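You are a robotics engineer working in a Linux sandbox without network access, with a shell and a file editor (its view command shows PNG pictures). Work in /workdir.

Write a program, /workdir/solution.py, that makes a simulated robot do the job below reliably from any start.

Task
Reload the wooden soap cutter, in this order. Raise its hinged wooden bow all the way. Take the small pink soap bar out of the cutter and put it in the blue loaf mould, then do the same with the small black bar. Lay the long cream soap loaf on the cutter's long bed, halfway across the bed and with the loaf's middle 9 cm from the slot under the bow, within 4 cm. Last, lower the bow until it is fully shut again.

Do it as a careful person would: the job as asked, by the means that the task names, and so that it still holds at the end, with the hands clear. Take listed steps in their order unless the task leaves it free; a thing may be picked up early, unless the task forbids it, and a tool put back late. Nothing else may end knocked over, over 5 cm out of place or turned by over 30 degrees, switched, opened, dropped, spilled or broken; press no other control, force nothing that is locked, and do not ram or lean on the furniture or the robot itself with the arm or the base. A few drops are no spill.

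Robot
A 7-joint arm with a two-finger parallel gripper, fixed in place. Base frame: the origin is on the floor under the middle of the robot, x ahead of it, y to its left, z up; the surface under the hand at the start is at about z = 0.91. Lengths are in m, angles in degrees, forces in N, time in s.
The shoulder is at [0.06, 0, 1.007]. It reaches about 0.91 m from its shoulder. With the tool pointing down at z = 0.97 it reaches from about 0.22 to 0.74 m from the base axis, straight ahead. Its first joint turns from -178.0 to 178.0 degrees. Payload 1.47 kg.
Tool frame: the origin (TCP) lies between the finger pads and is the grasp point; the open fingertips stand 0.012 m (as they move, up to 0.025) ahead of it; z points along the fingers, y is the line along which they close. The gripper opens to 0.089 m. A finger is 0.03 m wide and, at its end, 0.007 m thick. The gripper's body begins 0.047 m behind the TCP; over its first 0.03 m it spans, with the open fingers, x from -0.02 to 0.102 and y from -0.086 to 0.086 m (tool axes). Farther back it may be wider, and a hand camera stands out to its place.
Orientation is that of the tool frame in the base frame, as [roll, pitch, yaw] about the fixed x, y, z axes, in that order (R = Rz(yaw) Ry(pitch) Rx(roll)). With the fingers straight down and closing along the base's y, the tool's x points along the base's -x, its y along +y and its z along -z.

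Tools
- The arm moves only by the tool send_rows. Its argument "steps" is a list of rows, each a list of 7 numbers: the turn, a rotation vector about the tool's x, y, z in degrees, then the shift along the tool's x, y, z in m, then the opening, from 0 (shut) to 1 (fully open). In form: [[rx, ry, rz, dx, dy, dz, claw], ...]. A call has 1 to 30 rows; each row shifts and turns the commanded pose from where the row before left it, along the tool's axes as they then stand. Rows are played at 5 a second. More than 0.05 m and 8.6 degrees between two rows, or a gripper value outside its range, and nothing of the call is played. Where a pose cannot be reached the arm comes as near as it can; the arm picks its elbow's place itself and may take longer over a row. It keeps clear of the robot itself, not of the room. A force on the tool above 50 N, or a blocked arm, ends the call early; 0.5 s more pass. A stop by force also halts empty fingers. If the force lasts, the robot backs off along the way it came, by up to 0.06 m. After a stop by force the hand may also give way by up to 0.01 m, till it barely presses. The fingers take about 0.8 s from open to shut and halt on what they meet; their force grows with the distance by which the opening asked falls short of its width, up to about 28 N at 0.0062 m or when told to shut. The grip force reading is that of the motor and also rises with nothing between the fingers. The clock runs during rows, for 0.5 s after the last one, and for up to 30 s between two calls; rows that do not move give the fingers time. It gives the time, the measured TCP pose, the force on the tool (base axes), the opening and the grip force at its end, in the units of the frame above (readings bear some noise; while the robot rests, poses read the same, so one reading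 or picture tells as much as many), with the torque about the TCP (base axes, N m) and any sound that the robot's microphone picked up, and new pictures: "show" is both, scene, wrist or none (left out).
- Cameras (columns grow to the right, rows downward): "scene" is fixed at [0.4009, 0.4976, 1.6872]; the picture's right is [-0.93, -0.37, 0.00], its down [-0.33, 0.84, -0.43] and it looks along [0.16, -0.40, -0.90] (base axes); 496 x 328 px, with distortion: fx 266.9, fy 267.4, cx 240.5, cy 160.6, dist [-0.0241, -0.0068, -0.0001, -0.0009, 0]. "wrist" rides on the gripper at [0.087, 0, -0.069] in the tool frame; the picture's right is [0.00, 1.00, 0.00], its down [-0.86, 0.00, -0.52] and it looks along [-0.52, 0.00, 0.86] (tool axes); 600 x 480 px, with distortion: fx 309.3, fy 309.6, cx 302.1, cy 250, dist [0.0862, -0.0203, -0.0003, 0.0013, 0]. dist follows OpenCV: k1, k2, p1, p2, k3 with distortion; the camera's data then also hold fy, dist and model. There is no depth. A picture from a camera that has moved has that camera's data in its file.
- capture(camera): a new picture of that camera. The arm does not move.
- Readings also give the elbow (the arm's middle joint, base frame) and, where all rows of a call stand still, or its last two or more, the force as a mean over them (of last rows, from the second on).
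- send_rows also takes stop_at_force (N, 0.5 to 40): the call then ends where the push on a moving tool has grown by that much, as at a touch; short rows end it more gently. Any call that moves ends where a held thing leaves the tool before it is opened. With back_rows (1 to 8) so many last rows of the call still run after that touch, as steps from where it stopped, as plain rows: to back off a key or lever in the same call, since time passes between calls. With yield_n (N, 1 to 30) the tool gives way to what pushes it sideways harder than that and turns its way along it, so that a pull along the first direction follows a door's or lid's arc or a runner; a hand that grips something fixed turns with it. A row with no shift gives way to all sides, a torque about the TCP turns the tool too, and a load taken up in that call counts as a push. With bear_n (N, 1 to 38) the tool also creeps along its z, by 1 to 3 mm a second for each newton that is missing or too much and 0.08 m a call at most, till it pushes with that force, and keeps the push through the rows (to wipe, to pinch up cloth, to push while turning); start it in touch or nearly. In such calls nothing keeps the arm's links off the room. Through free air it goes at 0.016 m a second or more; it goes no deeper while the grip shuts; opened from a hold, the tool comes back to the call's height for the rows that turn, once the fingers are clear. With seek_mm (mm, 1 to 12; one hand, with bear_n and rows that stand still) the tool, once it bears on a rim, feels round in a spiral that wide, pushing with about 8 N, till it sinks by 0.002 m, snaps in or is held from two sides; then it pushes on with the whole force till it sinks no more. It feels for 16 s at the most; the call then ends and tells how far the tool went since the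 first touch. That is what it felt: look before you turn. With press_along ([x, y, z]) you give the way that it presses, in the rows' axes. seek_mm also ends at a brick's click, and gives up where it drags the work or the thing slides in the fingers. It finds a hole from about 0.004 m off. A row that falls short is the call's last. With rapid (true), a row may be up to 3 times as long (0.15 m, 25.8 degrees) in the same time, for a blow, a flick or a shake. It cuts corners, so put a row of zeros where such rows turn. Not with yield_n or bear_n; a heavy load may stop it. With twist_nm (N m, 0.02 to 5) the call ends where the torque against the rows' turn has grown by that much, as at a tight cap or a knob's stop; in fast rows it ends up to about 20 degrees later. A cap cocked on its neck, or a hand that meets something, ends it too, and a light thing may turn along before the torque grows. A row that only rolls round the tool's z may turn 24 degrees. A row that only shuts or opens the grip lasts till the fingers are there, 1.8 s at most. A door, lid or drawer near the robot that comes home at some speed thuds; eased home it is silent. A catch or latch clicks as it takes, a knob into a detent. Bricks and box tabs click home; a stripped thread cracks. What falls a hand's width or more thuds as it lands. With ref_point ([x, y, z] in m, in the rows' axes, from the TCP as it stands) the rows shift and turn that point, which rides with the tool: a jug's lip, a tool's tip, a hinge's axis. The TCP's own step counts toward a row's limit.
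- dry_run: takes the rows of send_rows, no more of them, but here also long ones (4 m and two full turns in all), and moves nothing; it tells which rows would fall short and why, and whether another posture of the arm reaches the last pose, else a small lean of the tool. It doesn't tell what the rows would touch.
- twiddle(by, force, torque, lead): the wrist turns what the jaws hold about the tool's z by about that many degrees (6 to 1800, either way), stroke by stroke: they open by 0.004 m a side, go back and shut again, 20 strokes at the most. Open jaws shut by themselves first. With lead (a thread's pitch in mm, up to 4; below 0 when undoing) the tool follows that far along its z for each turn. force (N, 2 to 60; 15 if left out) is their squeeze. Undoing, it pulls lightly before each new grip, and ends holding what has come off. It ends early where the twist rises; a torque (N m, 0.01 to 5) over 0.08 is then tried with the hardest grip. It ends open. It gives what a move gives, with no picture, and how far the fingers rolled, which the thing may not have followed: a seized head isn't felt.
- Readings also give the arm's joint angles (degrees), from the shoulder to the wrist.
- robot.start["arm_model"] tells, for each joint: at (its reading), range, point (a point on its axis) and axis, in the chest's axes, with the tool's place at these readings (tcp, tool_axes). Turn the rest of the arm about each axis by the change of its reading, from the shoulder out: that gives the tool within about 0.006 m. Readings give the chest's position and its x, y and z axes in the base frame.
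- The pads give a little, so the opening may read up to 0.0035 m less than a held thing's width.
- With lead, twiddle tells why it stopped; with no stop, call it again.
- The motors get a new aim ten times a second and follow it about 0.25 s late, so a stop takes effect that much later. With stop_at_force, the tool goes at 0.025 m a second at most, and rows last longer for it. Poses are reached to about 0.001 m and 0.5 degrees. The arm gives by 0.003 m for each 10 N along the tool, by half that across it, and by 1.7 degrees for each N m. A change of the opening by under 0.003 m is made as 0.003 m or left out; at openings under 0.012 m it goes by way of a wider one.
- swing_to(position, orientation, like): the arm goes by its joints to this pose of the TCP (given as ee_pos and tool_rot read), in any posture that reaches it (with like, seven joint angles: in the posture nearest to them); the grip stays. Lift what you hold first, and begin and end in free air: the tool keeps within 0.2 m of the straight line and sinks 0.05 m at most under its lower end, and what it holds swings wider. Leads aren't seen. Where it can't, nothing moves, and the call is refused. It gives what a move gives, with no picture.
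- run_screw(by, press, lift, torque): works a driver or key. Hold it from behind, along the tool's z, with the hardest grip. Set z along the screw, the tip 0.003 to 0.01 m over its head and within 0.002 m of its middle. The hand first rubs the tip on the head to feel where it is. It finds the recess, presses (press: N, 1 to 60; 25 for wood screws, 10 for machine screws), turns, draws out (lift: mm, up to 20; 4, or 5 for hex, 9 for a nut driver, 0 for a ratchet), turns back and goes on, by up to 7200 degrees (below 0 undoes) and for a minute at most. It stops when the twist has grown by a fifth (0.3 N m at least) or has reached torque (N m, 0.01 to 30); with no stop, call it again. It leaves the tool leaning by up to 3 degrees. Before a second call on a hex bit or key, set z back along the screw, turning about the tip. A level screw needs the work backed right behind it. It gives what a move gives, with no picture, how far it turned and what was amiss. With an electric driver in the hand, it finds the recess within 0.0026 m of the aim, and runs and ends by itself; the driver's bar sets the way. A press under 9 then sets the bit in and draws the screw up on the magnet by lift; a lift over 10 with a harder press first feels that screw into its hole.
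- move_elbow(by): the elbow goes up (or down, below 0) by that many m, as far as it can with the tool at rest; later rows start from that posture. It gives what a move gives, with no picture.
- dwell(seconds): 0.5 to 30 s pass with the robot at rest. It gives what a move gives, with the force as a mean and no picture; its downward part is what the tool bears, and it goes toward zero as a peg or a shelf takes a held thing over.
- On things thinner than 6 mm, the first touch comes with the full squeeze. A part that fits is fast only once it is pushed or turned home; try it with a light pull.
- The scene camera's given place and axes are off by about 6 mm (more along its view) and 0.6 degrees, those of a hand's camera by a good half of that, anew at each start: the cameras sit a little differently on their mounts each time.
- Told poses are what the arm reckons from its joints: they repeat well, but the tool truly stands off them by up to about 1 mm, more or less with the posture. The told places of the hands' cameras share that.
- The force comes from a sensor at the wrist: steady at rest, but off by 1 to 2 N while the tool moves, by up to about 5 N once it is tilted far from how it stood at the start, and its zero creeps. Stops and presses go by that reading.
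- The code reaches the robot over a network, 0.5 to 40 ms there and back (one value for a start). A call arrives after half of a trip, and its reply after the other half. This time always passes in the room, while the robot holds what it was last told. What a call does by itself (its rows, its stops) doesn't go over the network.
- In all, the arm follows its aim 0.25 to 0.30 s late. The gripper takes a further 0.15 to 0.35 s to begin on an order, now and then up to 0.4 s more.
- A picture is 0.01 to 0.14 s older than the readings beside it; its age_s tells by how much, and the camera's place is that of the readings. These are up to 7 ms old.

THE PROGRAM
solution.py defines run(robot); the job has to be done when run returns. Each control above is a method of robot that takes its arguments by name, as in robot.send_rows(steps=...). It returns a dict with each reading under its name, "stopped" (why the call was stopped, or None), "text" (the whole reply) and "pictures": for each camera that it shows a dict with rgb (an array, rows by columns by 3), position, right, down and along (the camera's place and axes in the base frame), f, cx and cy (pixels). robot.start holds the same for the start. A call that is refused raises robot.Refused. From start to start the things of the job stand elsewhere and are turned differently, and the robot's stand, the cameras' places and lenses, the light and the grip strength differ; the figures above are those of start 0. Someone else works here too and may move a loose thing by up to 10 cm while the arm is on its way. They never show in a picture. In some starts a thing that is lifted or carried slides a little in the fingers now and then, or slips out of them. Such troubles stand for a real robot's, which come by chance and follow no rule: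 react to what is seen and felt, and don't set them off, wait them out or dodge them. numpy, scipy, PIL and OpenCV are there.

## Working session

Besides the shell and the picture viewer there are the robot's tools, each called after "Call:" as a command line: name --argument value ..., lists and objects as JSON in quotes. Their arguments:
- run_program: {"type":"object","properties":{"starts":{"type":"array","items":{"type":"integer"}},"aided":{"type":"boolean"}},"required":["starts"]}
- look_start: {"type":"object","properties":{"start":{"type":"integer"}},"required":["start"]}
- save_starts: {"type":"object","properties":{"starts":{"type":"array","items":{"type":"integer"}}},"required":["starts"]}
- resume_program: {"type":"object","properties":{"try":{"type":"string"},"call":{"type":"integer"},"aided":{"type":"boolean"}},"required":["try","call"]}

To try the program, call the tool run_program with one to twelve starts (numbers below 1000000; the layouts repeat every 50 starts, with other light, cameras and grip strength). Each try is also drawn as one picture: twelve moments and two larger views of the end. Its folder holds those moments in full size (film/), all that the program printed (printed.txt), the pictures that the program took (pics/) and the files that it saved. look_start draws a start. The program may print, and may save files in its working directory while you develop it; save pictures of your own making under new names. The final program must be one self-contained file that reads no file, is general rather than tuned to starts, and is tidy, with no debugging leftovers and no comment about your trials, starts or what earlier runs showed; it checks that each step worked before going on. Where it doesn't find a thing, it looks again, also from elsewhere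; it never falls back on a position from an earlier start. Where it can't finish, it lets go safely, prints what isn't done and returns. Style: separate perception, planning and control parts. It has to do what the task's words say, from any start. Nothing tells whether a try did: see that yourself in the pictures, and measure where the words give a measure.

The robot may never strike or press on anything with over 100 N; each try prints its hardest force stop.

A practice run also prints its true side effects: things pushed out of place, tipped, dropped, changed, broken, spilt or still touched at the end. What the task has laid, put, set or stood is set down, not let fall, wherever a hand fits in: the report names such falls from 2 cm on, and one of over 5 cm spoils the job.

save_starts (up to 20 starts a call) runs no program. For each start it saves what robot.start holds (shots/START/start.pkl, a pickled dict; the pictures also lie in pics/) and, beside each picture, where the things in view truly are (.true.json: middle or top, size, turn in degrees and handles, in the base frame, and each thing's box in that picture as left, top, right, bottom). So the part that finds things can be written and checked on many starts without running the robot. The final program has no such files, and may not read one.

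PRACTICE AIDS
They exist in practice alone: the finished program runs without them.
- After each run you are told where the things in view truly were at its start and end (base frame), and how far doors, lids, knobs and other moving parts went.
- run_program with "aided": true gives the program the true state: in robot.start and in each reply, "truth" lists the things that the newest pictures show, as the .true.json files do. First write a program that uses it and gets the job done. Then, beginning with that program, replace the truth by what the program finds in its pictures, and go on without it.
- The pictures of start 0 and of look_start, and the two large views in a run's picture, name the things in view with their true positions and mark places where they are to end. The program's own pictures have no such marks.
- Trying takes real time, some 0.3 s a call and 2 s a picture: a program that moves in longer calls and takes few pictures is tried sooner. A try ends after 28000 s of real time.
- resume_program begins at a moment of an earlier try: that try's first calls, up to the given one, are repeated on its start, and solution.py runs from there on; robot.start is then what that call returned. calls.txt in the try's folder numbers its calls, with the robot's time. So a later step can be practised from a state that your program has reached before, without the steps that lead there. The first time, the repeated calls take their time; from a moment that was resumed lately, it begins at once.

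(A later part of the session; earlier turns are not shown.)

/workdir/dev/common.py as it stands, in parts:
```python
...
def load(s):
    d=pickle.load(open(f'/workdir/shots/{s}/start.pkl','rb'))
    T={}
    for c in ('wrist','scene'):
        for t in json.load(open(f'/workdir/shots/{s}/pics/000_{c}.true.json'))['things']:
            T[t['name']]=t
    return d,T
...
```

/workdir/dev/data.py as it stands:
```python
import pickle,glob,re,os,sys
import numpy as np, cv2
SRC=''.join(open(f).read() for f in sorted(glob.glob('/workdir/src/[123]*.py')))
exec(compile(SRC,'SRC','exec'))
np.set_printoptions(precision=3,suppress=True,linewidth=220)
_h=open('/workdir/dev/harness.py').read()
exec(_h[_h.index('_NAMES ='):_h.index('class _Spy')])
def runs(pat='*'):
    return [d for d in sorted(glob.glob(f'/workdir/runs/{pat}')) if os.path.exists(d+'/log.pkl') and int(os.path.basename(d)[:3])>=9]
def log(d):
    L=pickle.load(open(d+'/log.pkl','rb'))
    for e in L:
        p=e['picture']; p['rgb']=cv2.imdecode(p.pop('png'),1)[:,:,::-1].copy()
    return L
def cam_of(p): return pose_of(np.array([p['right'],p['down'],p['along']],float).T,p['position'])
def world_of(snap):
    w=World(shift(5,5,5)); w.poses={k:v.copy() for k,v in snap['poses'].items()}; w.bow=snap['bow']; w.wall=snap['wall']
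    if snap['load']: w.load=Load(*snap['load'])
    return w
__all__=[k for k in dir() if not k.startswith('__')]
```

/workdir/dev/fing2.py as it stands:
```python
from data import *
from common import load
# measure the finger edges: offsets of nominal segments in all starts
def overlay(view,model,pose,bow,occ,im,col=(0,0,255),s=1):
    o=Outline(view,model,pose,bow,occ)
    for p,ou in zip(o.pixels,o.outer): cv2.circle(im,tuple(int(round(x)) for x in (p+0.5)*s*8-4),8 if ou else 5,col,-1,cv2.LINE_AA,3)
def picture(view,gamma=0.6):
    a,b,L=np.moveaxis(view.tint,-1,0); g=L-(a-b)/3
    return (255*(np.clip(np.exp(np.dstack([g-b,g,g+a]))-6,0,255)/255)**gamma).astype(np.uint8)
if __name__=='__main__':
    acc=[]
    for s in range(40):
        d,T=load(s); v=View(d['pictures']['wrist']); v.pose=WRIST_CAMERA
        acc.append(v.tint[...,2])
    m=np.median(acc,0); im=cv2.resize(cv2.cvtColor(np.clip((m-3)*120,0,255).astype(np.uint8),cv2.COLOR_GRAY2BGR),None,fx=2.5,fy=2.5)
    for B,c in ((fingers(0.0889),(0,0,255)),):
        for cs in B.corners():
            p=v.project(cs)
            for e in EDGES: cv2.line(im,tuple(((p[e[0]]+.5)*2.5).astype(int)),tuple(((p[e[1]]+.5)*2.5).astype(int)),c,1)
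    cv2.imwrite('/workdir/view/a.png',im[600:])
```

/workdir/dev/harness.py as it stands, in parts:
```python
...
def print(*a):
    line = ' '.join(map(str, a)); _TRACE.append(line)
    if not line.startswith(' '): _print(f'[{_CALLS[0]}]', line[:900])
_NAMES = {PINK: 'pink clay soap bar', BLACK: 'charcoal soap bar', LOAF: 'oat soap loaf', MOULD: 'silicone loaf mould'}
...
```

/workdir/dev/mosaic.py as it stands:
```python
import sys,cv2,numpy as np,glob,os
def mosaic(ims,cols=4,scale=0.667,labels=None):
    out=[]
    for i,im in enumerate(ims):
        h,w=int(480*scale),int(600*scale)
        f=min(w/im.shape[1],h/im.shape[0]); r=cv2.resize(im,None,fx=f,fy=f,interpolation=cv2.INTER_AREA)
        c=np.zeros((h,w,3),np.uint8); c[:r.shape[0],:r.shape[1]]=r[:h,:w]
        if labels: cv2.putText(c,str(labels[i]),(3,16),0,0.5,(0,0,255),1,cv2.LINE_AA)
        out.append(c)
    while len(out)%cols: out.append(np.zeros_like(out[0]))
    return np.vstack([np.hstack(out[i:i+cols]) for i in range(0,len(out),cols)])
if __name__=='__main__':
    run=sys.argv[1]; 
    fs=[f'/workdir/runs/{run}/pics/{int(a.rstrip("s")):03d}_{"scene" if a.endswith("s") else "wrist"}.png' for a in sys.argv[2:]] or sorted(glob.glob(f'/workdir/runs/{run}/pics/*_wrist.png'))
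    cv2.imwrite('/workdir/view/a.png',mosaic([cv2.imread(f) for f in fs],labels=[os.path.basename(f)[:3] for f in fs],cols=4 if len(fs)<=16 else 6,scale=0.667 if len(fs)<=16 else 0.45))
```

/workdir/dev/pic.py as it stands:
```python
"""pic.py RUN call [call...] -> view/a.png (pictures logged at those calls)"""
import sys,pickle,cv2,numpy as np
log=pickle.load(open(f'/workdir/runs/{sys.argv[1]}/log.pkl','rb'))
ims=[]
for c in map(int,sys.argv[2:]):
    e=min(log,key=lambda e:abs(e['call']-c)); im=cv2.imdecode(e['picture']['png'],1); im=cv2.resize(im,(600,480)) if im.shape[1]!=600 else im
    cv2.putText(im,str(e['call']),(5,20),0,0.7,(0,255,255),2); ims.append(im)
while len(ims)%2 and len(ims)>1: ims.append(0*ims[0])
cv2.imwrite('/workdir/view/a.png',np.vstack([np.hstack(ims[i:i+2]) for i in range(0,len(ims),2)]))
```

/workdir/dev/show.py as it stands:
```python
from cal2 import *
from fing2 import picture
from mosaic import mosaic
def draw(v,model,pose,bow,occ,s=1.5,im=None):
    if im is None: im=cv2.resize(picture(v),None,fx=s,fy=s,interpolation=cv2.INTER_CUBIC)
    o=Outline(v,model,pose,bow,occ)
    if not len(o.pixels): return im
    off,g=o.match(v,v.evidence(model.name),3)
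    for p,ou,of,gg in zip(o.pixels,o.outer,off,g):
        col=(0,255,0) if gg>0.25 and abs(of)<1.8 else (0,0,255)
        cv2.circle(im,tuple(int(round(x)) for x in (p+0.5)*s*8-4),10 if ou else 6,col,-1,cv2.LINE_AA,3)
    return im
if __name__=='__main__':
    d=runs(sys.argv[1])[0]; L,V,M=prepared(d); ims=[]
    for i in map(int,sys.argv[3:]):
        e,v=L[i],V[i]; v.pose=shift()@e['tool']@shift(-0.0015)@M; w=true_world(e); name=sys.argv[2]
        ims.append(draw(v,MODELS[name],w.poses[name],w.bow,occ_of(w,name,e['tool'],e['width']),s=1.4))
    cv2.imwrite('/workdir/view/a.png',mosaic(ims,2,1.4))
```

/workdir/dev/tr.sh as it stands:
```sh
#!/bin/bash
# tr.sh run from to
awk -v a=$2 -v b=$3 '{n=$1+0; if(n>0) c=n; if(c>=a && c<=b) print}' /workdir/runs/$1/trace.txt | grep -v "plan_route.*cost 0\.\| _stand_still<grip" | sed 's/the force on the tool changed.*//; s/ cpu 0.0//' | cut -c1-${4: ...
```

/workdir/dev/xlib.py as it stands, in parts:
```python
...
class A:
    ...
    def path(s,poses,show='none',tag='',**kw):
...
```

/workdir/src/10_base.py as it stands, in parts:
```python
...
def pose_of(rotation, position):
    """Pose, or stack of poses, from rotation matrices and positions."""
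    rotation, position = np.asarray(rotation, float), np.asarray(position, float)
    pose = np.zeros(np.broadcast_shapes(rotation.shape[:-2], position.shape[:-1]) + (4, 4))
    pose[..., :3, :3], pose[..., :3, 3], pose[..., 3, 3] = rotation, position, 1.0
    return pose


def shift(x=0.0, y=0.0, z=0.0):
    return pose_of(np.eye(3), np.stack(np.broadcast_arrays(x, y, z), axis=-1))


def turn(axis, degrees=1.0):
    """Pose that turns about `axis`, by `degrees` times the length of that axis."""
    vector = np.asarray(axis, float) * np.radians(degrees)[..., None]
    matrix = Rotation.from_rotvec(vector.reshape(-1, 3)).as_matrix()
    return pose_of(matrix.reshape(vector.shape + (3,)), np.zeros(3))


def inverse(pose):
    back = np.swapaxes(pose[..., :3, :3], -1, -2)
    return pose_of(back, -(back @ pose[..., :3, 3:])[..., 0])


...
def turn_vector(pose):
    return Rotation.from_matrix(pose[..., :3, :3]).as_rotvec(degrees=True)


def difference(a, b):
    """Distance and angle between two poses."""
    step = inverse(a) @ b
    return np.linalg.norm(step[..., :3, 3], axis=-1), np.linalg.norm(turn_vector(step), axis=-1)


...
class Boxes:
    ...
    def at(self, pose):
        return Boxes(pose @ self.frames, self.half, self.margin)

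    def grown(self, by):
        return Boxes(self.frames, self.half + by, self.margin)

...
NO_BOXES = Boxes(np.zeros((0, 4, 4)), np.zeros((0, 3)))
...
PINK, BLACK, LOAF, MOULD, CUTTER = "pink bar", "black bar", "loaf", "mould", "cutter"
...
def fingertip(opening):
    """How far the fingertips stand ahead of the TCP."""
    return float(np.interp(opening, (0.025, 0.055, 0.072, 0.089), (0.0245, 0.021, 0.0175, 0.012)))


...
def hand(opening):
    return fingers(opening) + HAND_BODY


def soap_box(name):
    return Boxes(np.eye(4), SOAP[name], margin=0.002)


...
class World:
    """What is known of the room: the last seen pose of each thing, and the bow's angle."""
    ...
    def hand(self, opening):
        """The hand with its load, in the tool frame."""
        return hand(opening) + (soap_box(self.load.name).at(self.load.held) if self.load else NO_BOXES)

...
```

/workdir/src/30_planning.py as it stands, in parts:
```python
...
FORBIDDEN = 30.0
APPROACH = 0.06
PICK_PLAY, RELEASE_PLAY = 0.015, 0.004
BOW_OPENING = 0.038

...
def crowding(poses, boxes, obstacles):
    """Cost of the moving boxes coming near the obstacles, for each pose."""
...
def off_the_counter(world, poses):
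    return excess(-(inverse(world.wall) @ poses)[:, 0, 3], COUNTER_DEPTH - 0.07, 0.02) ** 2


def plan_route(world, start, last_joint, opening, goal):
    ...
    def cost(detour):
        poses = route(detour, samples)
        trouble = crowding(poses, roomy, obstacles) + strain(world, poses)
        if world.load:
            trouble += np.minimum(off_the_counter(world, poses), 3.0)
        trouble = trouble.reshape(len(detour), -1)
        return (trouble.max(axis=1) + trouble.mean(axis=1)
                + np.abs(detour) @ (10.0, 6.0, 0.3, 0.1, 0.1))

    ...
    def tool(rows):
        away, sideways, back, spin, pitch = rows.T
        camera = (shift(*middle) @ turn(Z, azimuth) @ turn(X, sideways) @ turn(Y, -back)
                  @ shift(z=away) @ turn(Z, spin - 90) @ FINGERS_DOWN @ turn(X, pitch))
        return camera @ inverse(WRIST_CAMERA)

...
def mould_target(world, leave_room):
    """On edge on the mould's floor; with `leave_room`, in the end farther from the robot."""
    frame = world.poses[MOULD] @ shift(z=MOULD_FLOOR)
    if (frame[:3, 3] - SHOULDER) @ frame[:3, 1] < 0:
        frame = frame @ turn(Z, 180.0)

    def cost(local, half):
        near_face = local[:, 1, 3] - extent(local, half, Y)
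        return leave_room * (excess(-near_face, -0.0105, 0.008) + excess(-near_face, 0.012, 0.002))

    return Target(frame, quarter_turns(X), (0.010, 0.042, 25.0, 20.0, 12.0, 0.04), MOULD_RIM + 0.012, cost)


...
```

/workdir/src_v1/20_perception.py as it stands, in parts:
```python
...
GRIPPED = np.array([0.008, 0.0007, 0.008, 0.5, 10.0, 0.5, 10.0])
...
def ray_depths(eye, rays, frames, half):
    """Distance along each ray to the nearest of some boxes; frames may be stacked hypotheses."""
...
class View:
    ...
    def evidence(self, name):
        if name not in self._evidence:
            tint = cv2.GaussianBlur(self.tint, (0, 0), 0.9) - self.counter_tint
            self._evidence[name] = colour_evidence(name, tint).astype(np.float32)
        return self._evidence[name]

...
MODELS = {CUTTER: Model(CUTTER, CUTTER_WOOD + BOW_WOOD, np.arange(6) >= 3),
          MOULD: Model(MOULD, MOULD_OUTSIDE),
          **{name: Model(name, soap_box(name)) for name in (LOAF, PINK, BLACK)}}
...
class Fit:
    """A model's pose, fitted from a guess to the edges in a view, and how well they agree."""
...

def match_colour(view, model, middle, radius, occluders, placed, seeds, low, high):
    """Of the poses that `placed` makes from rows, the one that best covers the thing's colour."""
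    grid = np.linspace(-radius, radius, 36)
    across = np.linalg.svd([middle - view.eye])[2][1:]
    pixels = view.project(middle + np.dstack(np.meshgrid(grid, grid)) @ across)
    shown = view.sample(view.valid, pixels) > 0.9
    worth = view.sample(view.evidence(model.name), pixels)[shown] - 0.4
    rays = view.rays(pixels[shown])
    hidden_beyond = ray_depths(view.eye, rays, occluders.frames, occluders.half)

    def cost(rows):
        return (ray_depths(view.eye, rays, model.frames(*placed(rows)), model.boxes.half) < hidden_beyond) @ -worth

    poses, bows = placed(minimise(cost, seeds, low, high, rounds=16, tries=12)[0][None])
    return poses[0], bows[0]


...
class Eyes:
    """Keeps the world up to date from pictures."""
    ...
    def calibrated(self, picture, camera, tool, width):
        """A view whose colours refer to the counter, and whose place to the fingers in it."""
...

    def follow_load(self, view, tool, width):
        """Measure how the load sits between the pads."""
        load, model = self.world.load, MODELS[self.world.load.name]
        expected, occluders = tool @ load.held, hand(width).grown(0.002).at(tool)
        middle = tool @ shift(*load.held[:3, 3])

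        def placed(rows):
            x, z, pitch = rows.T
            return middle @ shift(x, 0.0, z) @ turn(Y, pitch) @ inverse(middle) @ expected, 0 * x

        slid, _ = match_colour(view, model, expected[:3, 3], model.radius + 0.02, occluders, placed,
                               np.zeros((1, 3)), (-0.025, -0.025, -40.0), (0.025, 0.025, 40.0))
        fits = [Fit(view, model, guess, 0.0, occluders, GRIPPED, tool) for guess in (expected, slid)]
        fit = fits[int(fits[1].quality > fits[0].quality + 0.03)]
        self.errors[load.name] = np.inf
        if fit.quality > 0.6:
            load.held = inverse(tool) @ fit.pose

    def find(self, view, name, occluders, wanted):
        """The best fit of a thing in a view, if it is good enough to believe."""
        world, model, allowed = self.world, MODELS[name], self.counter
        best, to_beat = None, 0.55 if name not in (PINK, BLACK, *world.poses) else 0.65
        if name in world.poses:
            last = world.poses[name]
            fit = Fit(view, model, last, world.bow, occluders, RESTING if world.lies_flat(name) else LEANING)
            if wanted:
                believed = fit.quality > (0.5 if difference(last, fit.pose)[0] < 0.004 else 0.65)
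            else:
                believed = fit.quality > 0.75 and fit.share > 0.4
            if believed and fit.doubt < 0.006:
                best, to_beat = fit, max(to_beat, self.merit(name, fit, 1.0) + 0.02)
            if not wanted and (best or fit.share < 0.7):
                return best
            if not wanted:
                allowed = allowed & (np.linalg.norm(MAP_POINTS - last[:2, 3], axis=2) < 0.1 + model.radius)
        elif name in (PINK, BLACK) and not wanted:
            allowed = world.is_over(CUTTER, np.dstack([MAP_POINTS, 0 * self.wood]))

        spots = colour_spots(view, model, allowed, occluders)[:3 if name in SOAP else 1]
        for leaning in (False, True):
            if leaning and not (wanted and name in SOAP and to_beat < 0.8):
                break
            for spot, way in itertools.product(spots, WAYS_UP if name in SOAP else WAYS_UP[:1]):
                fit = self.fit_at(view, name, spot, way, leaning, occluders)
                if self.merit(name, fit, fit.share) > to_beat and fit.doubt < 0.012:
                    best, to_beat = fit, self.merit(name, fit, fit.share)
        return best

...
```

```bash
cd /workdir && dev/tr.sh 013_start9 72 86 260; python3 dev/pic.py 013_start9 76 81 83 85; python3 - <<'E'
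import pickle
log=pickle.load(open('/workdir/runs/013_start9/log.pkl','rb'))
for i,e in enumerate(log):
    if 70<=e['call']<=86:
        print(i,e['call'],[(k[:8],t.get('centre'),t.get('yaw'),t.get('tilt')) for k,t in e['truth'].items() if k in ('charcoal soap bar','silicone loaf mould')], e['before']['load'] and e['before']['load'][2][:3,3].round(4), e['after']['load'] and e['after']['load'][2][:3,3].round(4))
E
cat dev/case.py
```

```text
  72 t158.3 travel<inspect<move_soap n12 p[0.3259, 0.4406, 1.1422] F[0.2, 0.0, -0.3] w0.0562 q[70, -5, -7, 99, -9, 70, 28] e[0.07, 0.02, 1.3] 
    73 see wrist in inspect want black bar: black bar[0 0 -1 0d] cutter[-1 0 -1 -0d] loaf[0 -0 -0 0d] mould[0 -1 -0 -1d] bow 67.8/68.0 cpu 1.2
    plan_pick: axis 1 cost 0.1 tilt 0 cpu 4.3
  74 t166.0 grip<pick_up<move_soap n1 p[0.3254, 0.441, 1.1423] F[0.4, 0.3, 0.0] w0.0673 q[70, -6, -7, 100, -9, 70, 28] e[0.07, 0.02, 1.3] mean force: [0.3, 0.33, -0.24]
  75 t167.8 travel<approach<pick_up n6 p[0.3732, 0.4772, 1.0679] F[0.3, 0.2, -0.1] w0.0673 q[67, 20, -13, 75, 5, 85, 7] e[0.13, 0.13, 1.26] 
    76 see wrist in approach want black bar: black bar[0 0 -1 1d] loaf[0 -0 -0 0d] bow 67.8/68.0 cpu 1.1
  77 t170.6 slide<reach_for<pick_up n2 p[0.3732, 0.4774, 1.0629] F[0.6, 0.4, -0.3] w0.0673 q[67, 20, -13, 76, 4, 85, 6] e[0.13, 0.13, 1.27] 
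  78 t174.3 feel_towards<reach_for<pick_up n14 p[0.374, 0.4771, 1.0082] F[0.6, 0.2, -0.3] w0.0673 q[67, 19, -12, 86, 4, 75, 6] e[0.13, 0.13, 1.27] 
  79 t176.0 grip<reach_for<pick_up n1 p[0.3739, 0.477, 1.0079] F[0.6, 0.3, -0.4] w0.0526 q[67, 19, -12, 86, 4, 75, 6] e[0.13, 0.13, 1.27] mean force: [0.53, 0.21, -0.36]
  80 t178.0 slide<pick_up<move_soap n7 p[0.374, 0.4769, 1.0668] F[0.4, 0.2, -1.1] w0.0518 q[66, 20, -12, 75, 4, 85, 6] e[0.13, 0.13, 1.27] 
    81 see wrist in pick_up want None: held err [-0.  0. 20.] bow 67.8/68.0 cpu 0.3
    plan_set_down: row [ 0.      0.0062 -0.0346  0.5856  0.      0.      0.    ] cost 0.5 tilt 0 z 0.9676 open 0.0560 parked False cpu 0.7
      TRUTH moved pink clay soap bar [0.109, 0.659, 0.944] -154.0 -> {'name': 'pink clay soap bar', 'centre': [0.084, 0.648, 0.945], 'size': [0.025, 0.052, 0.058], 'yaw': -175.0, 'tilt': 2, 'foot_top_z': [0.915, 0.974]}
      TRUTH moved silicone loaf mould [0.124, 0.627, 0.945] -64.0 -> {'name': 'silicone loaf mould', 'centre': [0.087, 0.613, 0.946], 'size': [0.18, 0.072, 0.07], 'yaw': -85.0, 'tilt': 2, 'foot_top_z': [0.91, 0.982]}
  82 t182.8 travel<set_down<move_soap n11 p[0.1444, 0.5964, 1.0479] F[2.2, 0.4, -0.6] w0.0518 q[88, 26, -8, 69, 4, 84, 54] e[0.08, 0.18, 1.25] 
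    83 see wrist in set_down want mould: held err [4. 3. 5.] bow 67.8/68.0 cpu 0.5
  84 t186.6 travel<inspect<set_down n6 p[0.0737, 0.5888, 1.1086] F[0.4, 0.5, -1.6] w0.0518 q[96, 19, -5, 72, -8, 83, 54] e[0.05, 0.14, 1.27] 
    85 see wrist in inspect want mould: mould[-0 -0 -0 0d] pink bar[-1 -1 1 2d] held err [ 0. -0. -0.] bow 67.8/68.0 cpu 0.5
  86 t190.9 travel<set_down<move_soap n8 p[0.1443, 0.598, 1.0487] F[0.2, 0.4, -1.6] w0.0518 q[86, 27, -6, 68, 3, 85, 55] e[0.08, 0.18, 1.25] 
    plan_set_down: row [ 0.      0.0006 -0.0314 10.3386  0.      0.      0.    ] cost 2.1 tilt 1 z 0.9888 open 0.0582 parked False cpu 0.3
Trying again: the place for the black bar is not where it was.
16 71 [('silicone', [0.124, 0.627, 0.945], -64.0, 0), ('charcoal', [0.374, 0.477, 0.985], -133.0, 0)] None None
17 73 [('silicone', [0.124, 0.627, 0.945], -64.0, 0), ('charcoal', [0.374, 0.477, 0.985], -133.0, 0)] None None
18 76 [('silicone', [0.124, 0.627, 0.945], -64.0, 0), ('charcoal', [0.374, 0.477, 0.985], -133.0, 0)] None None
19 81 [('silicone', [0.124, 0.627, 0.945], -64.0, 0), ('charcoal', [0.374, 0.477, 1.023], -132.0, 0)] [ 0.0004 -0.0001  0.024 ] [ 0.0004 -0.0001  0.024 ]
20 83 [('silicone', [0.087, 0.613, 0.946], -85.0, 2), ('charcoal', [0.145, 0.597, 1.004], -154.0, 0)] [ 0.0004 -0.0001  0.024 ] [ 0.0054 -0.0005  0.0391]
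21 85 [('silicone', [0.081, 0.609, 0.945], -91.0, 0), ('charcoal', [0.081, 0.594, 1.065], -142.0, 11)] [ 0.0054 -0.0005  0.0391] [0.0002 0.     0.0449]
from data import *
from show import draw
from mosaic import mosaic
N={'c':CUTTER,'m':MOULD,'l':LOAF,'p':PINK,'b':BLACK}; ims=[]
for a in sys.argv[1:]:
    run,i,n=a.split(':'); name=N[n]; L=log(runs(run)[0]); e=L[int(i)]
    w=World(shift(5,5,5)); E=Eyes(w)
    for k in L[:5]: E.calibrated(k['picture'],k['camera'],k['tool'],k['width'])
    v=E.calibrated(e['picture'],e['camera'],e['tool'],e['width']); w=E.world=world_of(e['after'])
    if w.load and w.load.name==name:
        occ=hand(e['width']).grown(0.002).at(e['tool']); p=e['tool']@w.load.held; f=Fit(v,MODELS[name],p,0,occ,GRIPPED,e['tool'])
    else:
        occ=w.hand(e['width']).grown(0.002).at(e['tool'])+w.things(without=(name,)); p=w.poses[name]; f=Fit(v,MODELS[name],p,w.bow,occ,RESTING)
    print(a,'q %.2f sup %.2f fill %.2f share %.2f doubt %.1f'%(f.quality,getattr(f,'support',0),getattr(f,'fill',0),f.share,1000*f.doubt),1000*(f.pose-p)[:3,3],f.bow)
    ims+=[draw(v,MODELS[name],f.pose,f.bow,occ,s=1),cv2.cvtColor((255*v.evidence(name)).astype(np.uint8),cv2.COLOR_GRAY2BGR)]
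cv2.imwrite('/workdir/view/a.png',mosaic(ims,4,0.8))
```

View /workdir/view/a.png

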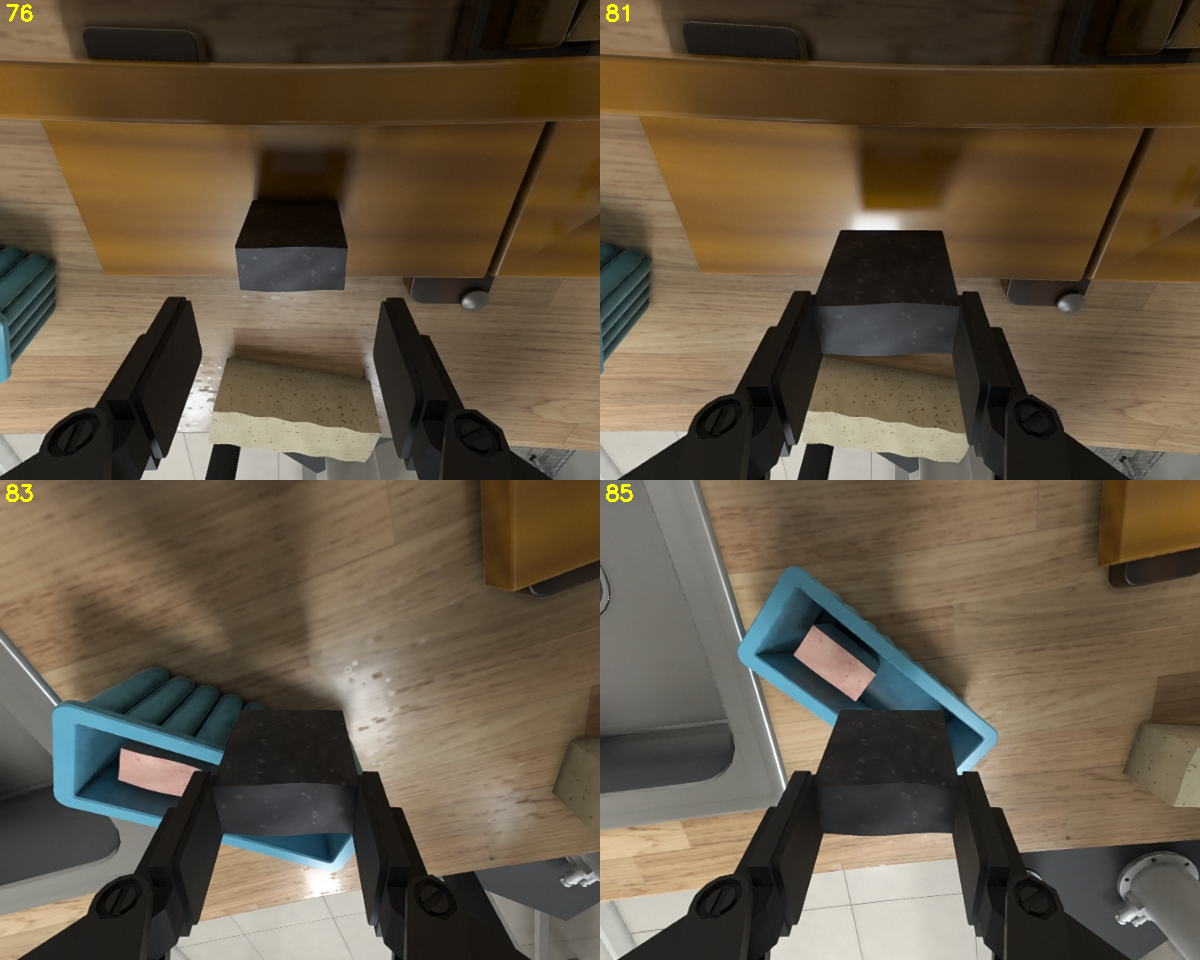

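```bash
cd /workdir/dev && cat data.py | head -40; cat > held.py <<'E'
from data import *
from show import draw
from mosaic import mosaic
L=log(runs('013_start9')[0]); ims=[]
for i in (19,20,21):
    e=L[i]; w=World(shift(5,5,5)); E=Eyes(w)
    for k in L[:5]: E.calibrated(k['picture'],k['camera'],k['tool'],k['width'])
    view=E.calibrated(e['picture'],e['camera'],e['tool'],e['width']); w=E.world=world_of(e['before']); tool=e['tool']; width=e['width']
    load, model = w.load, MODELS[w.load.name]
    expected, occluders = tool @ load.held, hand(width).grown(0.002).at(tool)
    middle = tool @ shift(*load.held[:3, 3])
    def placed(rows):
        x, z, pitch = rows.T
        return middle @ shift(x, 0.0, z) @ turn(Y, pitch) @ inverse(middle) @ expected, 0 * x
    slid, _ = match_colour(view, model, expected[:3, 3], model.radius + 0.02, occluders, placed, np.zeros((1, 3)), (-0.025, -0.025, -40.0), (0.025, 0.025, 40.0))
    true=pose_of(expected[:3,:3],e['truth']['charcoal soap bar']['centre'])
    for n,g in (('exp',expected),('slid',slid),('true',true)):
        f=Fit(view, model, g, 0.0, occluders, GRIPPED, tool)
        print(i,n,(inverse(tool)@g)[:3,3].round(4),'->',(inverse(tool)@f.pose)[:3,3].round(4),turn_vector(inverse(expected)@f.pose).round(0),'q %.2f sup %.2f fill %.2f'%(f.quality,f.support,f.fill))
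        ims.append(draw(view,model,f.pose,0,occluders,s=1))
    ims.append(cv2.cvtColor((255*view.evidence(BLACK)).astype(np.uint8),cv2.COLOR_GRAY2BGR))
cv2.imwrite('/workdir/view/a.png',mosaic(ims,4,0.6))
E
python3 held.py
```

```text
import pickle,glob,re,os,sys
import numpy as np, cv2
SRC=''.join(open(f).read() for f in sorted(glob.glob('/workdir/src/[123]*.py')))
exec(compile(SRC,'SRC','exec'))
np.set_printoptions(precision=3,suppress=True,linewidth=220)
_h=open('/workdir/dev/harness.py').read()
exec(_h[_h.index('_NAMES ='):_h.index('class _Spy')])
def runs(pat='*'):
    return [d for d in sorted(glob.glob(f'/workdir/runs/{pat}')) if os.path.exists(d+'/log.pkl') and int(os.path.basename(d)[:3])>=9]
def log(d):
    L=pickle.load(open(d+'/log.pkl','rb'))
    for e in L:
        p=e['picture']; p['rgb']=cv2.imdecode(p.pop('png'),1)[:,:,::-1].copy()
    return L
def cam_of(p): return pose_of(np.array([p['right'],p['down'],p['along']],float).T,p['position'])
def world_of(snap):
    w=World(shift(5,5,5)); w.poses={k:v.copy() for k,v in snap['poses'].items()}; w.bow=snap['bow']; w.wall=snap['wall']
    if snap['load']: w.load=Load(*snap['load'])
    return w
__all__=[k for k in dir() if not k.startswith('__')]
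19 exp [ 0.    -0.     0.024] -> [ 0.001 -0.     0.022] [0. 2. 0.] q 0.48 sup 0.33 fill 0.78
19 slid [ 0.022 -0.    -0.001] -> [ 0.023  0.002 -0.001] [ 0. -2. -0.] q 0.43 sup 0.28 fill 0.75
19 true [0.    0.    0.044] -> [-0.     0.     0.045] [0. 1. 0.] q 0.88 sup 0.84 fill 0.96
20 exp [ 0.    -0.     0.024] -> [ 0.001 -0.     0.023] [ 0.  0. -0.] q 0.45 sup 0.28 fill 0.80
20 slid [ 0.022 -0.     0.008] -> [ 0.02 -0.    0.01] [-0.  5.  0.] q 0.45 sup 0.22 fill 0.90
20 true [0.001 0.    0.044] -> [ 0.001 -0.     0.044] [0. 1. 0.] q 0.87 sup 0.81 fill 0.98
21 exp [ 0.005 -0.001  0.039] -> [0.    0.    0.045] [-0. -5. -0.] q 0.92 sup 0.89 fill 0.98
21 slid [ 0.005 -0.001  0.039] -> [0.    0.    0.045] [-0. -5. -0.] q 0.92 sup 0.89 fill 0.98
21 true [ 0.    -0.     0.045] -> [0.    0.    0.045] [-0. -5. -0.] q 0.92 sup 0.89 fill 0.98
```

View /workdir/view/a.png

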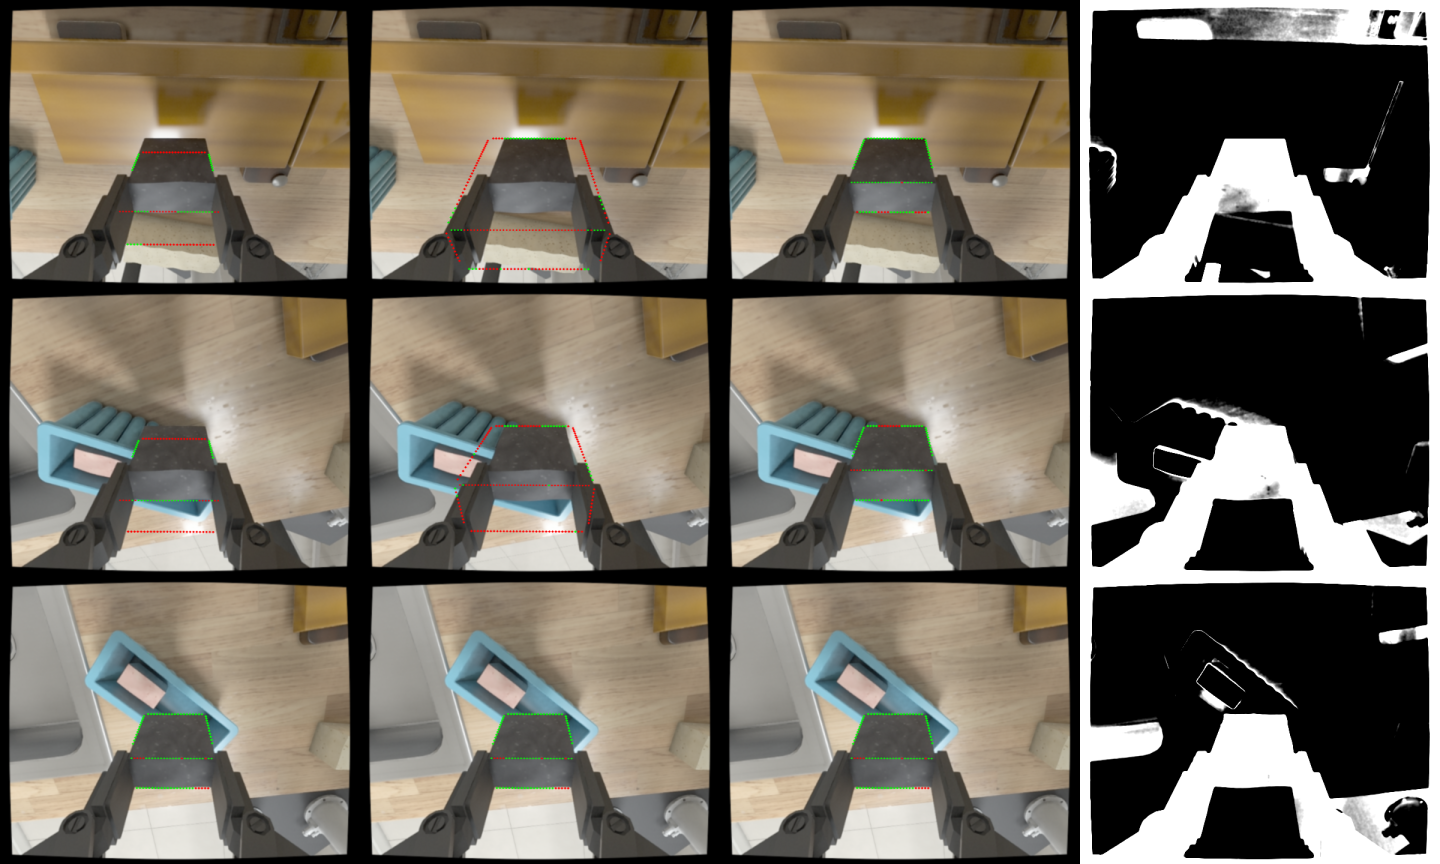

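```bash
cd /workdir && python3 - <<'E'
def sub(f,a,b):
    s=open(f).read(); assert s.count(a)==1,(f,a,s.count(a)); open(f,'w').write(s.replace(a,b))
P='src/20_perception.py'
sub(P,'''def match_colour(view, model, middle, radius, occluders, placed, seeds, low, high):
    """Of the poses that `placed` makes from rows, the one that best covers the thing's colour."""
''','''def match_colour(view, model, middle, radius, occluders, placed, seeds, low, high, masks=NO_BOXES):
    """Of the poses that `placed` makes from rows, the one that best covers the thing's colour.

    Occluders hide what lies behind them; masks also what lies in front.
    """
''')
sub(P,'''    hidden_beyond = ray_depths(view.eye, rays, occluders.frames, occluders.half)
''','''    hidden_beyond = ray_depths(view.eye, rays, occluders.frames, occluders.half)
    worth *= np.isinf(ray_depths(view.eye, rays, masks.frames, masks.half))
''')
sub(P,'''        slid, _ = match_colour(view, model, expected[:3, 3], model.radius + 0.02, occluders, placed,
                               np.zeros((1, 3)), (-0.025, -0.025, -40.0), (0.025, 0.025, 40.0))
        fits = [Fit(view, model, guess, 0.0, occluders, GRIPPED, tool) for guess in (expected, slid)]
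        fit = fits[int(fits[1].quality > fits[0].quality + 0.03)]
''','''        sagging = np.outer((0.0, 0.01, 0.02, 0.03), (-tool[2, 0], -tool[2, 2], 0.0))
        slid, _ = match_colour(view, model, expected[:3, 3], model.radius + 0.03, NO_BOXES, placed,
                               sagging, (-0.03, -0.025, -40.0), (0.03, 0.035, 40.0), occluders)
        fits = [Fit(view, model, guess, 0.0, occluders, GRIPPED, tool) for guess in (*placed(sagging)[0], slid)]
        fit = max(fits, key=lambda fit: fit.quality + 0.03 * (fit is fits[0]))
''')
L='src/30_planning.py'
sub(L,'''APPROACH = 0.06
''','''APPROACH = 0.06
SAG = 0.025  # how far a load may slide down in the fingers between two pictures
''')
sub(L,'''            trouble += np.minimum(off_the_counter(world, poses), 3.0)
''','''            sagged = crowding(shift(z=-SAG) @ poses @ world.load.held, soap_box(world.load.name), obstacles)
            trouble += np.minimum(off_the_counter(world, poses), 3.0) + np.minimum(sagged, 2 + sagged / 5)
''')
sub(L,'MOULD_RIM + 0.012, cost)','MOULD_RIM + SAG + 0.005, cost)')
E
cat > dev/held.py <<'E'
"""held.py GLOB: recovery of follow_load from made-up slides"""
from data import *
import time
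rng=np.random.default_rng(1); res={}
for d in runs(sys.argv[1]):
    L=log(d); w=World(shift(5,5,5)); E=Eyes(w)
    for k in L[:5]: E.calibrated(k['picture'],k['camera'],k['tool'],k['width'])
    for e in L:
        if not e['before']['load'] or e['camera']!='wrist': continue
        name=e['before']['load'][0]; tool=e['tool']; t=e['truth'].get(_NAMES[name])
        if not t: continue
        view=E.calibrated(e['picture'],e['camera'],tool,e['width'])
        for kind in ('real','sag','pivot'):
            w=E.world=world_of(e['after'] if kind!='real' else e['before']); true=inverse(tool)@pose_of((tool@w.load.held)[:3,:3],t['centre'])
            if kind!='real':
                s=rng.uniform(0.008,0.028)*(1 if kind=='sag' else 0.5); p=rng.uniform(-25,25)*(kind=='pivot')
                w.load.held=shift(s*tool[2,0],0,s*tool[2,2])@shift(z=0.01)@turn(Y,p)@shift(z=-0.01)@true
            t0=time.process_time(); E.follow_load(view,tool,e['width']); dist,ang=difference(true,w.load.held)
            ok=dist<0.0045 and ang<5; res.setdefault((name,kind),[]).append(ok)
            if not ok: print(os.path.basename(d),e['call'],name,kind,(1000*(w.load.held-true)[:3,3]).round(0),round(ang),'cpu %.1f'%(time.process_time()-t0))
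for k,v in sorted(res.items()): print(k,sum(v),len(v))
E
cd dev && python3 held.py '01[23]*'
```

```text
012_start21 76 black bar pivot [-7.  0.  2.] 25 cpu 0.1
012_start24 58 pink bar pivot [-3. -0. -7.] 37 cpu 0.1
012_start29 73 pink bar pivot [-16.   0.   6.] 31 cpu 0.1
013_start13 60 pink bar pivot [  7.   0. -14.] 15 cpu 0.1
013_start18 63 pink bar pivot [-1.  0. -2.] 5 cpu 0.1
013_start18 65 pink bar pivot [2. 0. 2.] 6 cpu 0.1
013_start18 85 black bar pivot [-7. -0. -2.] 14 cpu 0.1
013_start29 73 pink bar pivot [-4. -0. -6.] 32 cpu 0.1
013_start3 57 pink bar pivot [-6. -0. -5.] 29 cpu 0.1
013_start3 80 black bar pivot [-9. -0. -2.] 60 cpu 0.1
013_start33 87 black bar pivot [-8.  0. -5.] 24 cpu 0.1
013_start33 90 black bar sag [2. 0. 1.] 5 cpu 0.1
013_start33 90 black bar pivot [-8.  0. -2.] 17 cpu 0.1
013_start33 106 black bar pivot [-9. -0.  4.] 9 cpu 0.1
013_start33 108 black bar pivot [-2.  0. -2.] 5 cpu 0.1
013_start37 99 black bar pivot [-8.  0. -3.] 16 cpu 0.1
013_start37 101 black bar pivot [ 5. -0. -5.] 2 cpu 0.1
013_start39 59 pink bar pivot [6. 0. 1.] 12 cpu 0.1
013_start39 61 pink bar pivot [-1. -0. -6.] 13 cpu 0.1
013_start39 82 black bar pivot [ 0. -0.  5.] 9 cpu 0.1
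013_start8 57 pink bar real [-8. -0.  2.] 11 cpu 0.1
013_start8 57 pink bar sag [-5.  0.  3.] 4 cpu 0.1
013_start8 57 pink bar pivot [-5.  0.  3.] 4 cpu 0.1
013_start8 59 pink bar sag [-5. -0.  2.] 0 cpu 0.1
013_start8 103 loaf pivot [  0.   0. -11.] 17 cpu 0.1
013_start9 83 black bar sag [ 0. -0.  0.] 5 cpu 0.1
013_start9 83 black bar pivot [-0. -0.  1.] 5 cpu 0.1
013_start9 85 black bar real [0. 0. 0.] 5 cpu 0.1
('black bar', 'pivot') 28 39
('black bar', 'real') 38 39
('black bar', 'sag') 37 39
('loaf', 'pivot') 33 34
('loaf', 'real') 34 34
('loaf', 'sag') 34 34
('pink bar', 'pivot') 22 32
('pink bar', 'real') 31 32
('pink bar', 'sag') 30 32
```

```bash
cd /workdir && python3 - <<'E'
def sub(f,a,b):
    s=open(f).read(); assert s.count(a)==1,(f,a,s.count(a)); open(f,'w').write(s.replace(a,b))
P='src/20_perception.py'
sub(P,'''def match_colour(view, model, middle, radius, occluders, placed, seeds, low, high, masks=NO_BOXES):
    """Of the poses that `placed` makes from rows, the one that best covers the thing's colour.

    Occluders hide what lies behind them; masks also what lies in front.
    """
''','''def match_colour(view, model, middle, radius, occluders, placed, seeds, low, high):
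    """Of the poses that `placed` makes from rows, the one that best covers the thing's colour."""
''')
sub(P,'''    worth *= np.isinf(ray_depths(view.eye, rays, masks.frames, masks.half))
''','')
s=open(P).read(); i=s.index('    def follow_load'); j=s.index('    def find(self')
s=s[:i]+'''    def follow_load(self, view, tool, width):
        """Measure how the load sits between the pads, where it may have sagged or swung."""
        load, occluders = self.world.load, hand(width).grown(0.002).at(tool)
        pads = shift(z=fingertip(width) - 0.012)
        guesses = [tool @ shift(-sag * tool[2, 0], 0.0, -sag * tool[2, 2])
                   @ pads @ turn(Y, swing) @ inverse(pads) @ load.held
                   for sag in (0.0, 0.01, 0.02, 0.03) for swing in (0.0, -10.0, 10.0, -22.0, 22.0)]

        def merit(fit):
            distance, angle = difference(guesses[0], fit.pose)
            return fit.quality - min(5 * distance, 0.04) - min(0.008 * angle, 0.08)

        fit = max((Fit(view, MODELS[load.name], guess, 0.0, occluders, GRIPPED, tool) for guess in guesses), key=merit)
        self.errors[load.name] = np.inf
        if fit.quality > 0.6:
            load.held = inverse(tool) @ fit.pose

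'''+s[j:]
open(P,'w').write(s)
E
cd dev && python3 held.py '01[0-3]*'
```

```text
010_start25 52 pink bar pivot [8. 0. 1.] 14 cpu 0.2
010_start25 54 pink bar pivot [ 6. -0. -4.] 2 cpu 0.2
010_start25 74 black bar pivot [1. 0. 4.] 9 cpu 0.1
010_start3 55 pink bar pivot [ 9. -0. -6.] 3 cpu 0.2
010_start33 52 pink bar sag [-1.  0. -1.] 5 cpu 0.2
010_start38 52 pink bar pivot [-5.  0. -4.] 14 cpu 0.1
010_start5 65 pink bar pivot [ 6. -0.  4.] 13 cpu 0.1
010_start8 54 pink bar sag [2. 0. 3.] 8 cpu 0.1
010_start8 54 pink bar pivot [3. 0. 3.] 9 cpu 0.1
011_start5 75 black bar pivot [-5.  0. -4.] 14 cpu 0.1
012_start21 78 black bar pivot [-7. -0.  2.] 20 cpu 0.2
012_start21 105 loaf pivot [ -2.   0. -12.] 24 cpu 0.2
013_start33 80 black bar pivot [-8. -0. -1.] 14 cpu 0.1
013_start33 82 black bar pivot [-6.  0. -0.] 11 cpu 0.1
013_start37 99 black bar pivot [-8.  0. -3.] 16 cpu 0.2
013_start37 101 black bar pivot [ 2.  0. -7.] 10 cpu 0.1
013_start39 61 pink bar pivot [ 3. -0.  2.] 8 cpu 0.1
013_start39 82 black bar pivot [ 2. -0.  6.] 12 cpu 0.2
013_start8 57 pink bar real [-6. -0.  2.] 8 cpu 0.1
013_start8 57 pink bar sag [-5.  0.  3.] 4 cpu 0.1
013_start8 57 pink bar pivot [-7.  0.  3.] 8 cpu 0.1
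013_start8 59 pink bar sag [-5. -0.  2.] 0 cpu 0.1
013_start8 59 pink bar pivot [-5. -0.  1.] 0 cpu 0.1
013_start8 103 loaf pivot [  0.   0. -13.] 18 cpu 0.3
013_start9 83 black bar pivot [-0. -0.  0.] 5 cpu 0.2
013_start9 85 black bar real [0. 0. 0.] 5 cpu 0.2
('black bar', 'pivot') 58 67
('black bar', 'real') 66 67
('black bar', 'sag') 67 67
('loaf', 'pivot') 61 63
('loaf', 'real') 63 63
('loaf', 'sag') 63 63
('pink bar', 'pivot') 51 60
('pink bar', 'real') 59 60
('pink bar', 'sag') 56 60
```

```bash
cd /workdir/dev && python3 - <<'E'
from data import *
L=log(runs('013_start8')[0]); print([(i,e['call']) for i,e in enumerate(L) if e['call'] in (57,59,116)])
E
python3 case.py 013_start8:12:p 013_start8:13:p 013_start8:28:c; ../dev/tr.sh 013_start8 50 66 220
```

```text
[(13, 57), (14, 59), (30, 116)]
013_start8:12:p q 0.88 sup 0.83 fill 0.98 share 1.00 doubt 1.0 [-0.003 -0.004 -0.03 ] 67.42540773954772
013_start8:13:p q 0.63 sup 0.66 fill 0.57 share 0.36 doubt 1.9 [-0.002  0.108 -0.288] 0.0
013_start8:28:c q 0.83 sup 0.82 fill 0.85 share 0.95 doubt 1.1 [-0.032 -0.026 -0.044] 67.49653135327122
  50 t113.3 grip<pick_up<move_soap n1 p[0.2933, 0.3473, 1.1405] F[0.1, 0.2, 0.1] w0.0408 q[60, -30, -2, 124, -3, 62, 5] e[0.01, -0.09, 1.29] mean force: [0.04, 0.14, 0.15]
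  51 t117.7 travel<approach<pick_up n19 p[0.2975, 0.4145, 1.0819] F[0.1, 0.0, 0.1] w0.0408 q[53, 10, 23, 88, -29, 98, 121] e[0.1, 0.09, 1.29] 
    52 see wrist in approach want pink bar: black bar[0 1 0 0d] pink bar[0 -0 1 -1d] bow 67.4/68.0 cpu 1.0
  53 t120.5 slide<reach_for<pick_up n2 p[0.2991, 0.4128, 1.0768] F[0.0, 0.1, 0.0] w0.0408 q[53, 10, 23, 90, -29, 97, 122] e[0.1, 0.09, 1.29] 
  54 t124.1 feel_towards<reach_for<pick_up n14 p[0.3192, 0.3933, 1.0307] F[0.3, 0.3, 0.1] w0.0405 q[50, 7, 21, 100, -29, 88, 121] e[0.1, 0.08, 1.29] 
  55 t125.5 grip<reach_for<pick_up n1 p[0.3192, 0.3933, 1.0308] F[0.0, 0.4, 0.2] w0.0248 q[50, 7, 21, 100, -29, 88, 121] e[0.1, 0.08, 1.29] mean force: [0.19, 0.35, 0.01]
  56 t127.7 slide<pick_up<move_soap n8 p[0.319, 0.3929, 1.0911] F[0.2, 0.0, -1.1] w0.0248 q[51, 7, 22, 91, -29, 97, 117] e[0.1, 0.08, 1.29] 
    57 see wrist in pick_up want None: held err [-0.  1. -3.] bow 67.4/68.0 cpu 0.3
    plan_set_down: row [ 4.      0.001   0.0369 -0.6448  0.4871  0.5961  0.0073] cost 5.0 tilt 31 z 0.9998 open 0.0290 parked False cpu 0.5
  58 t134.9 travel<set_down<move_soap n22 p[0.2102, 0.7437, 1.0746] F[0.1, -0.1, -0.3] w0.0248 q[67, 42, 29, 54, -36, 62, 36] e[0.13, 0.22, 1.19] 
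    59 see wrist in set_down want mould: mould[-1 0 -0 -0d] held err [-2. -3. -3.] bow 67.4/68.0 cpu 0.4
    plan_set_down: row [ 4.      0.0011  0.0387 -0.4312 -3.0606  0.5961  0.0053] cost 3.2 tilt 31 z 0.9997 open 0.0290 parked False cpu 0.2
  60 t137.3 slide<set_down<move_soap n2 p[0.2115, 0.7464, 1.0756] F[-0.3, 0.0, -0.5] w0.0248 q[67, 43, 29, 52, -36, 62, 35] e[0.13, 0.22, 1.19] 
  61 t142.2 feel_towards<lower<set_down n20 p[0.2127, 0.7465, 1.0] F[-0.1, 0.1, -0.6] w0.0248 q[64, 42, 27, 66, -39, 50, 40] e[0.14, 0.22, 1.19] 
  62 t143.4 grip<lower<set_down n1 p[0.2127, 0.7465, 0.9999] F[-0.1, 0.1, 0.2] w0.0293 q[64, 42, 27, 66, -39, 50, 40] e[0.14, 0.22, 1.19] mean force: [-0.02, 0.04, -0.01]
  63 t146.2 slide<lower<set_down n11 p[0.212, 0.7455, 1.0756] F[-0.2, 0.3, 0.1] w0.0293 q[67, 42, 28, 53, -36, 61, 35] e[0.13, 0.22, 1.19] 
  64 t148.7 travel<inspect<move_soap n6 p[0.1626, 0.661, 1.103] F[-0.2, 0.3, 0.3] w0.0293 q[59, 24, 34, 75, -26, 64, 34] e[0.12, 0.15, 1.26] 
  65 t149.6 inspect<move_soap<persist n0 p[0.163, 0.6611, 1.103] F[-0.3, 0.2, 0.3] w0.0293 q[59, 24, 34, 75, -26, 64, 34] e[0.12, 0.15, 1.26] out of reach, approached as far as the arm can: row 1
    66 see wrist in inspect want mould: mould[-0 1 -0 0d] pink bar[-0 0 0 -1d] bow 67.4/68.0 cpu 0.5
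```

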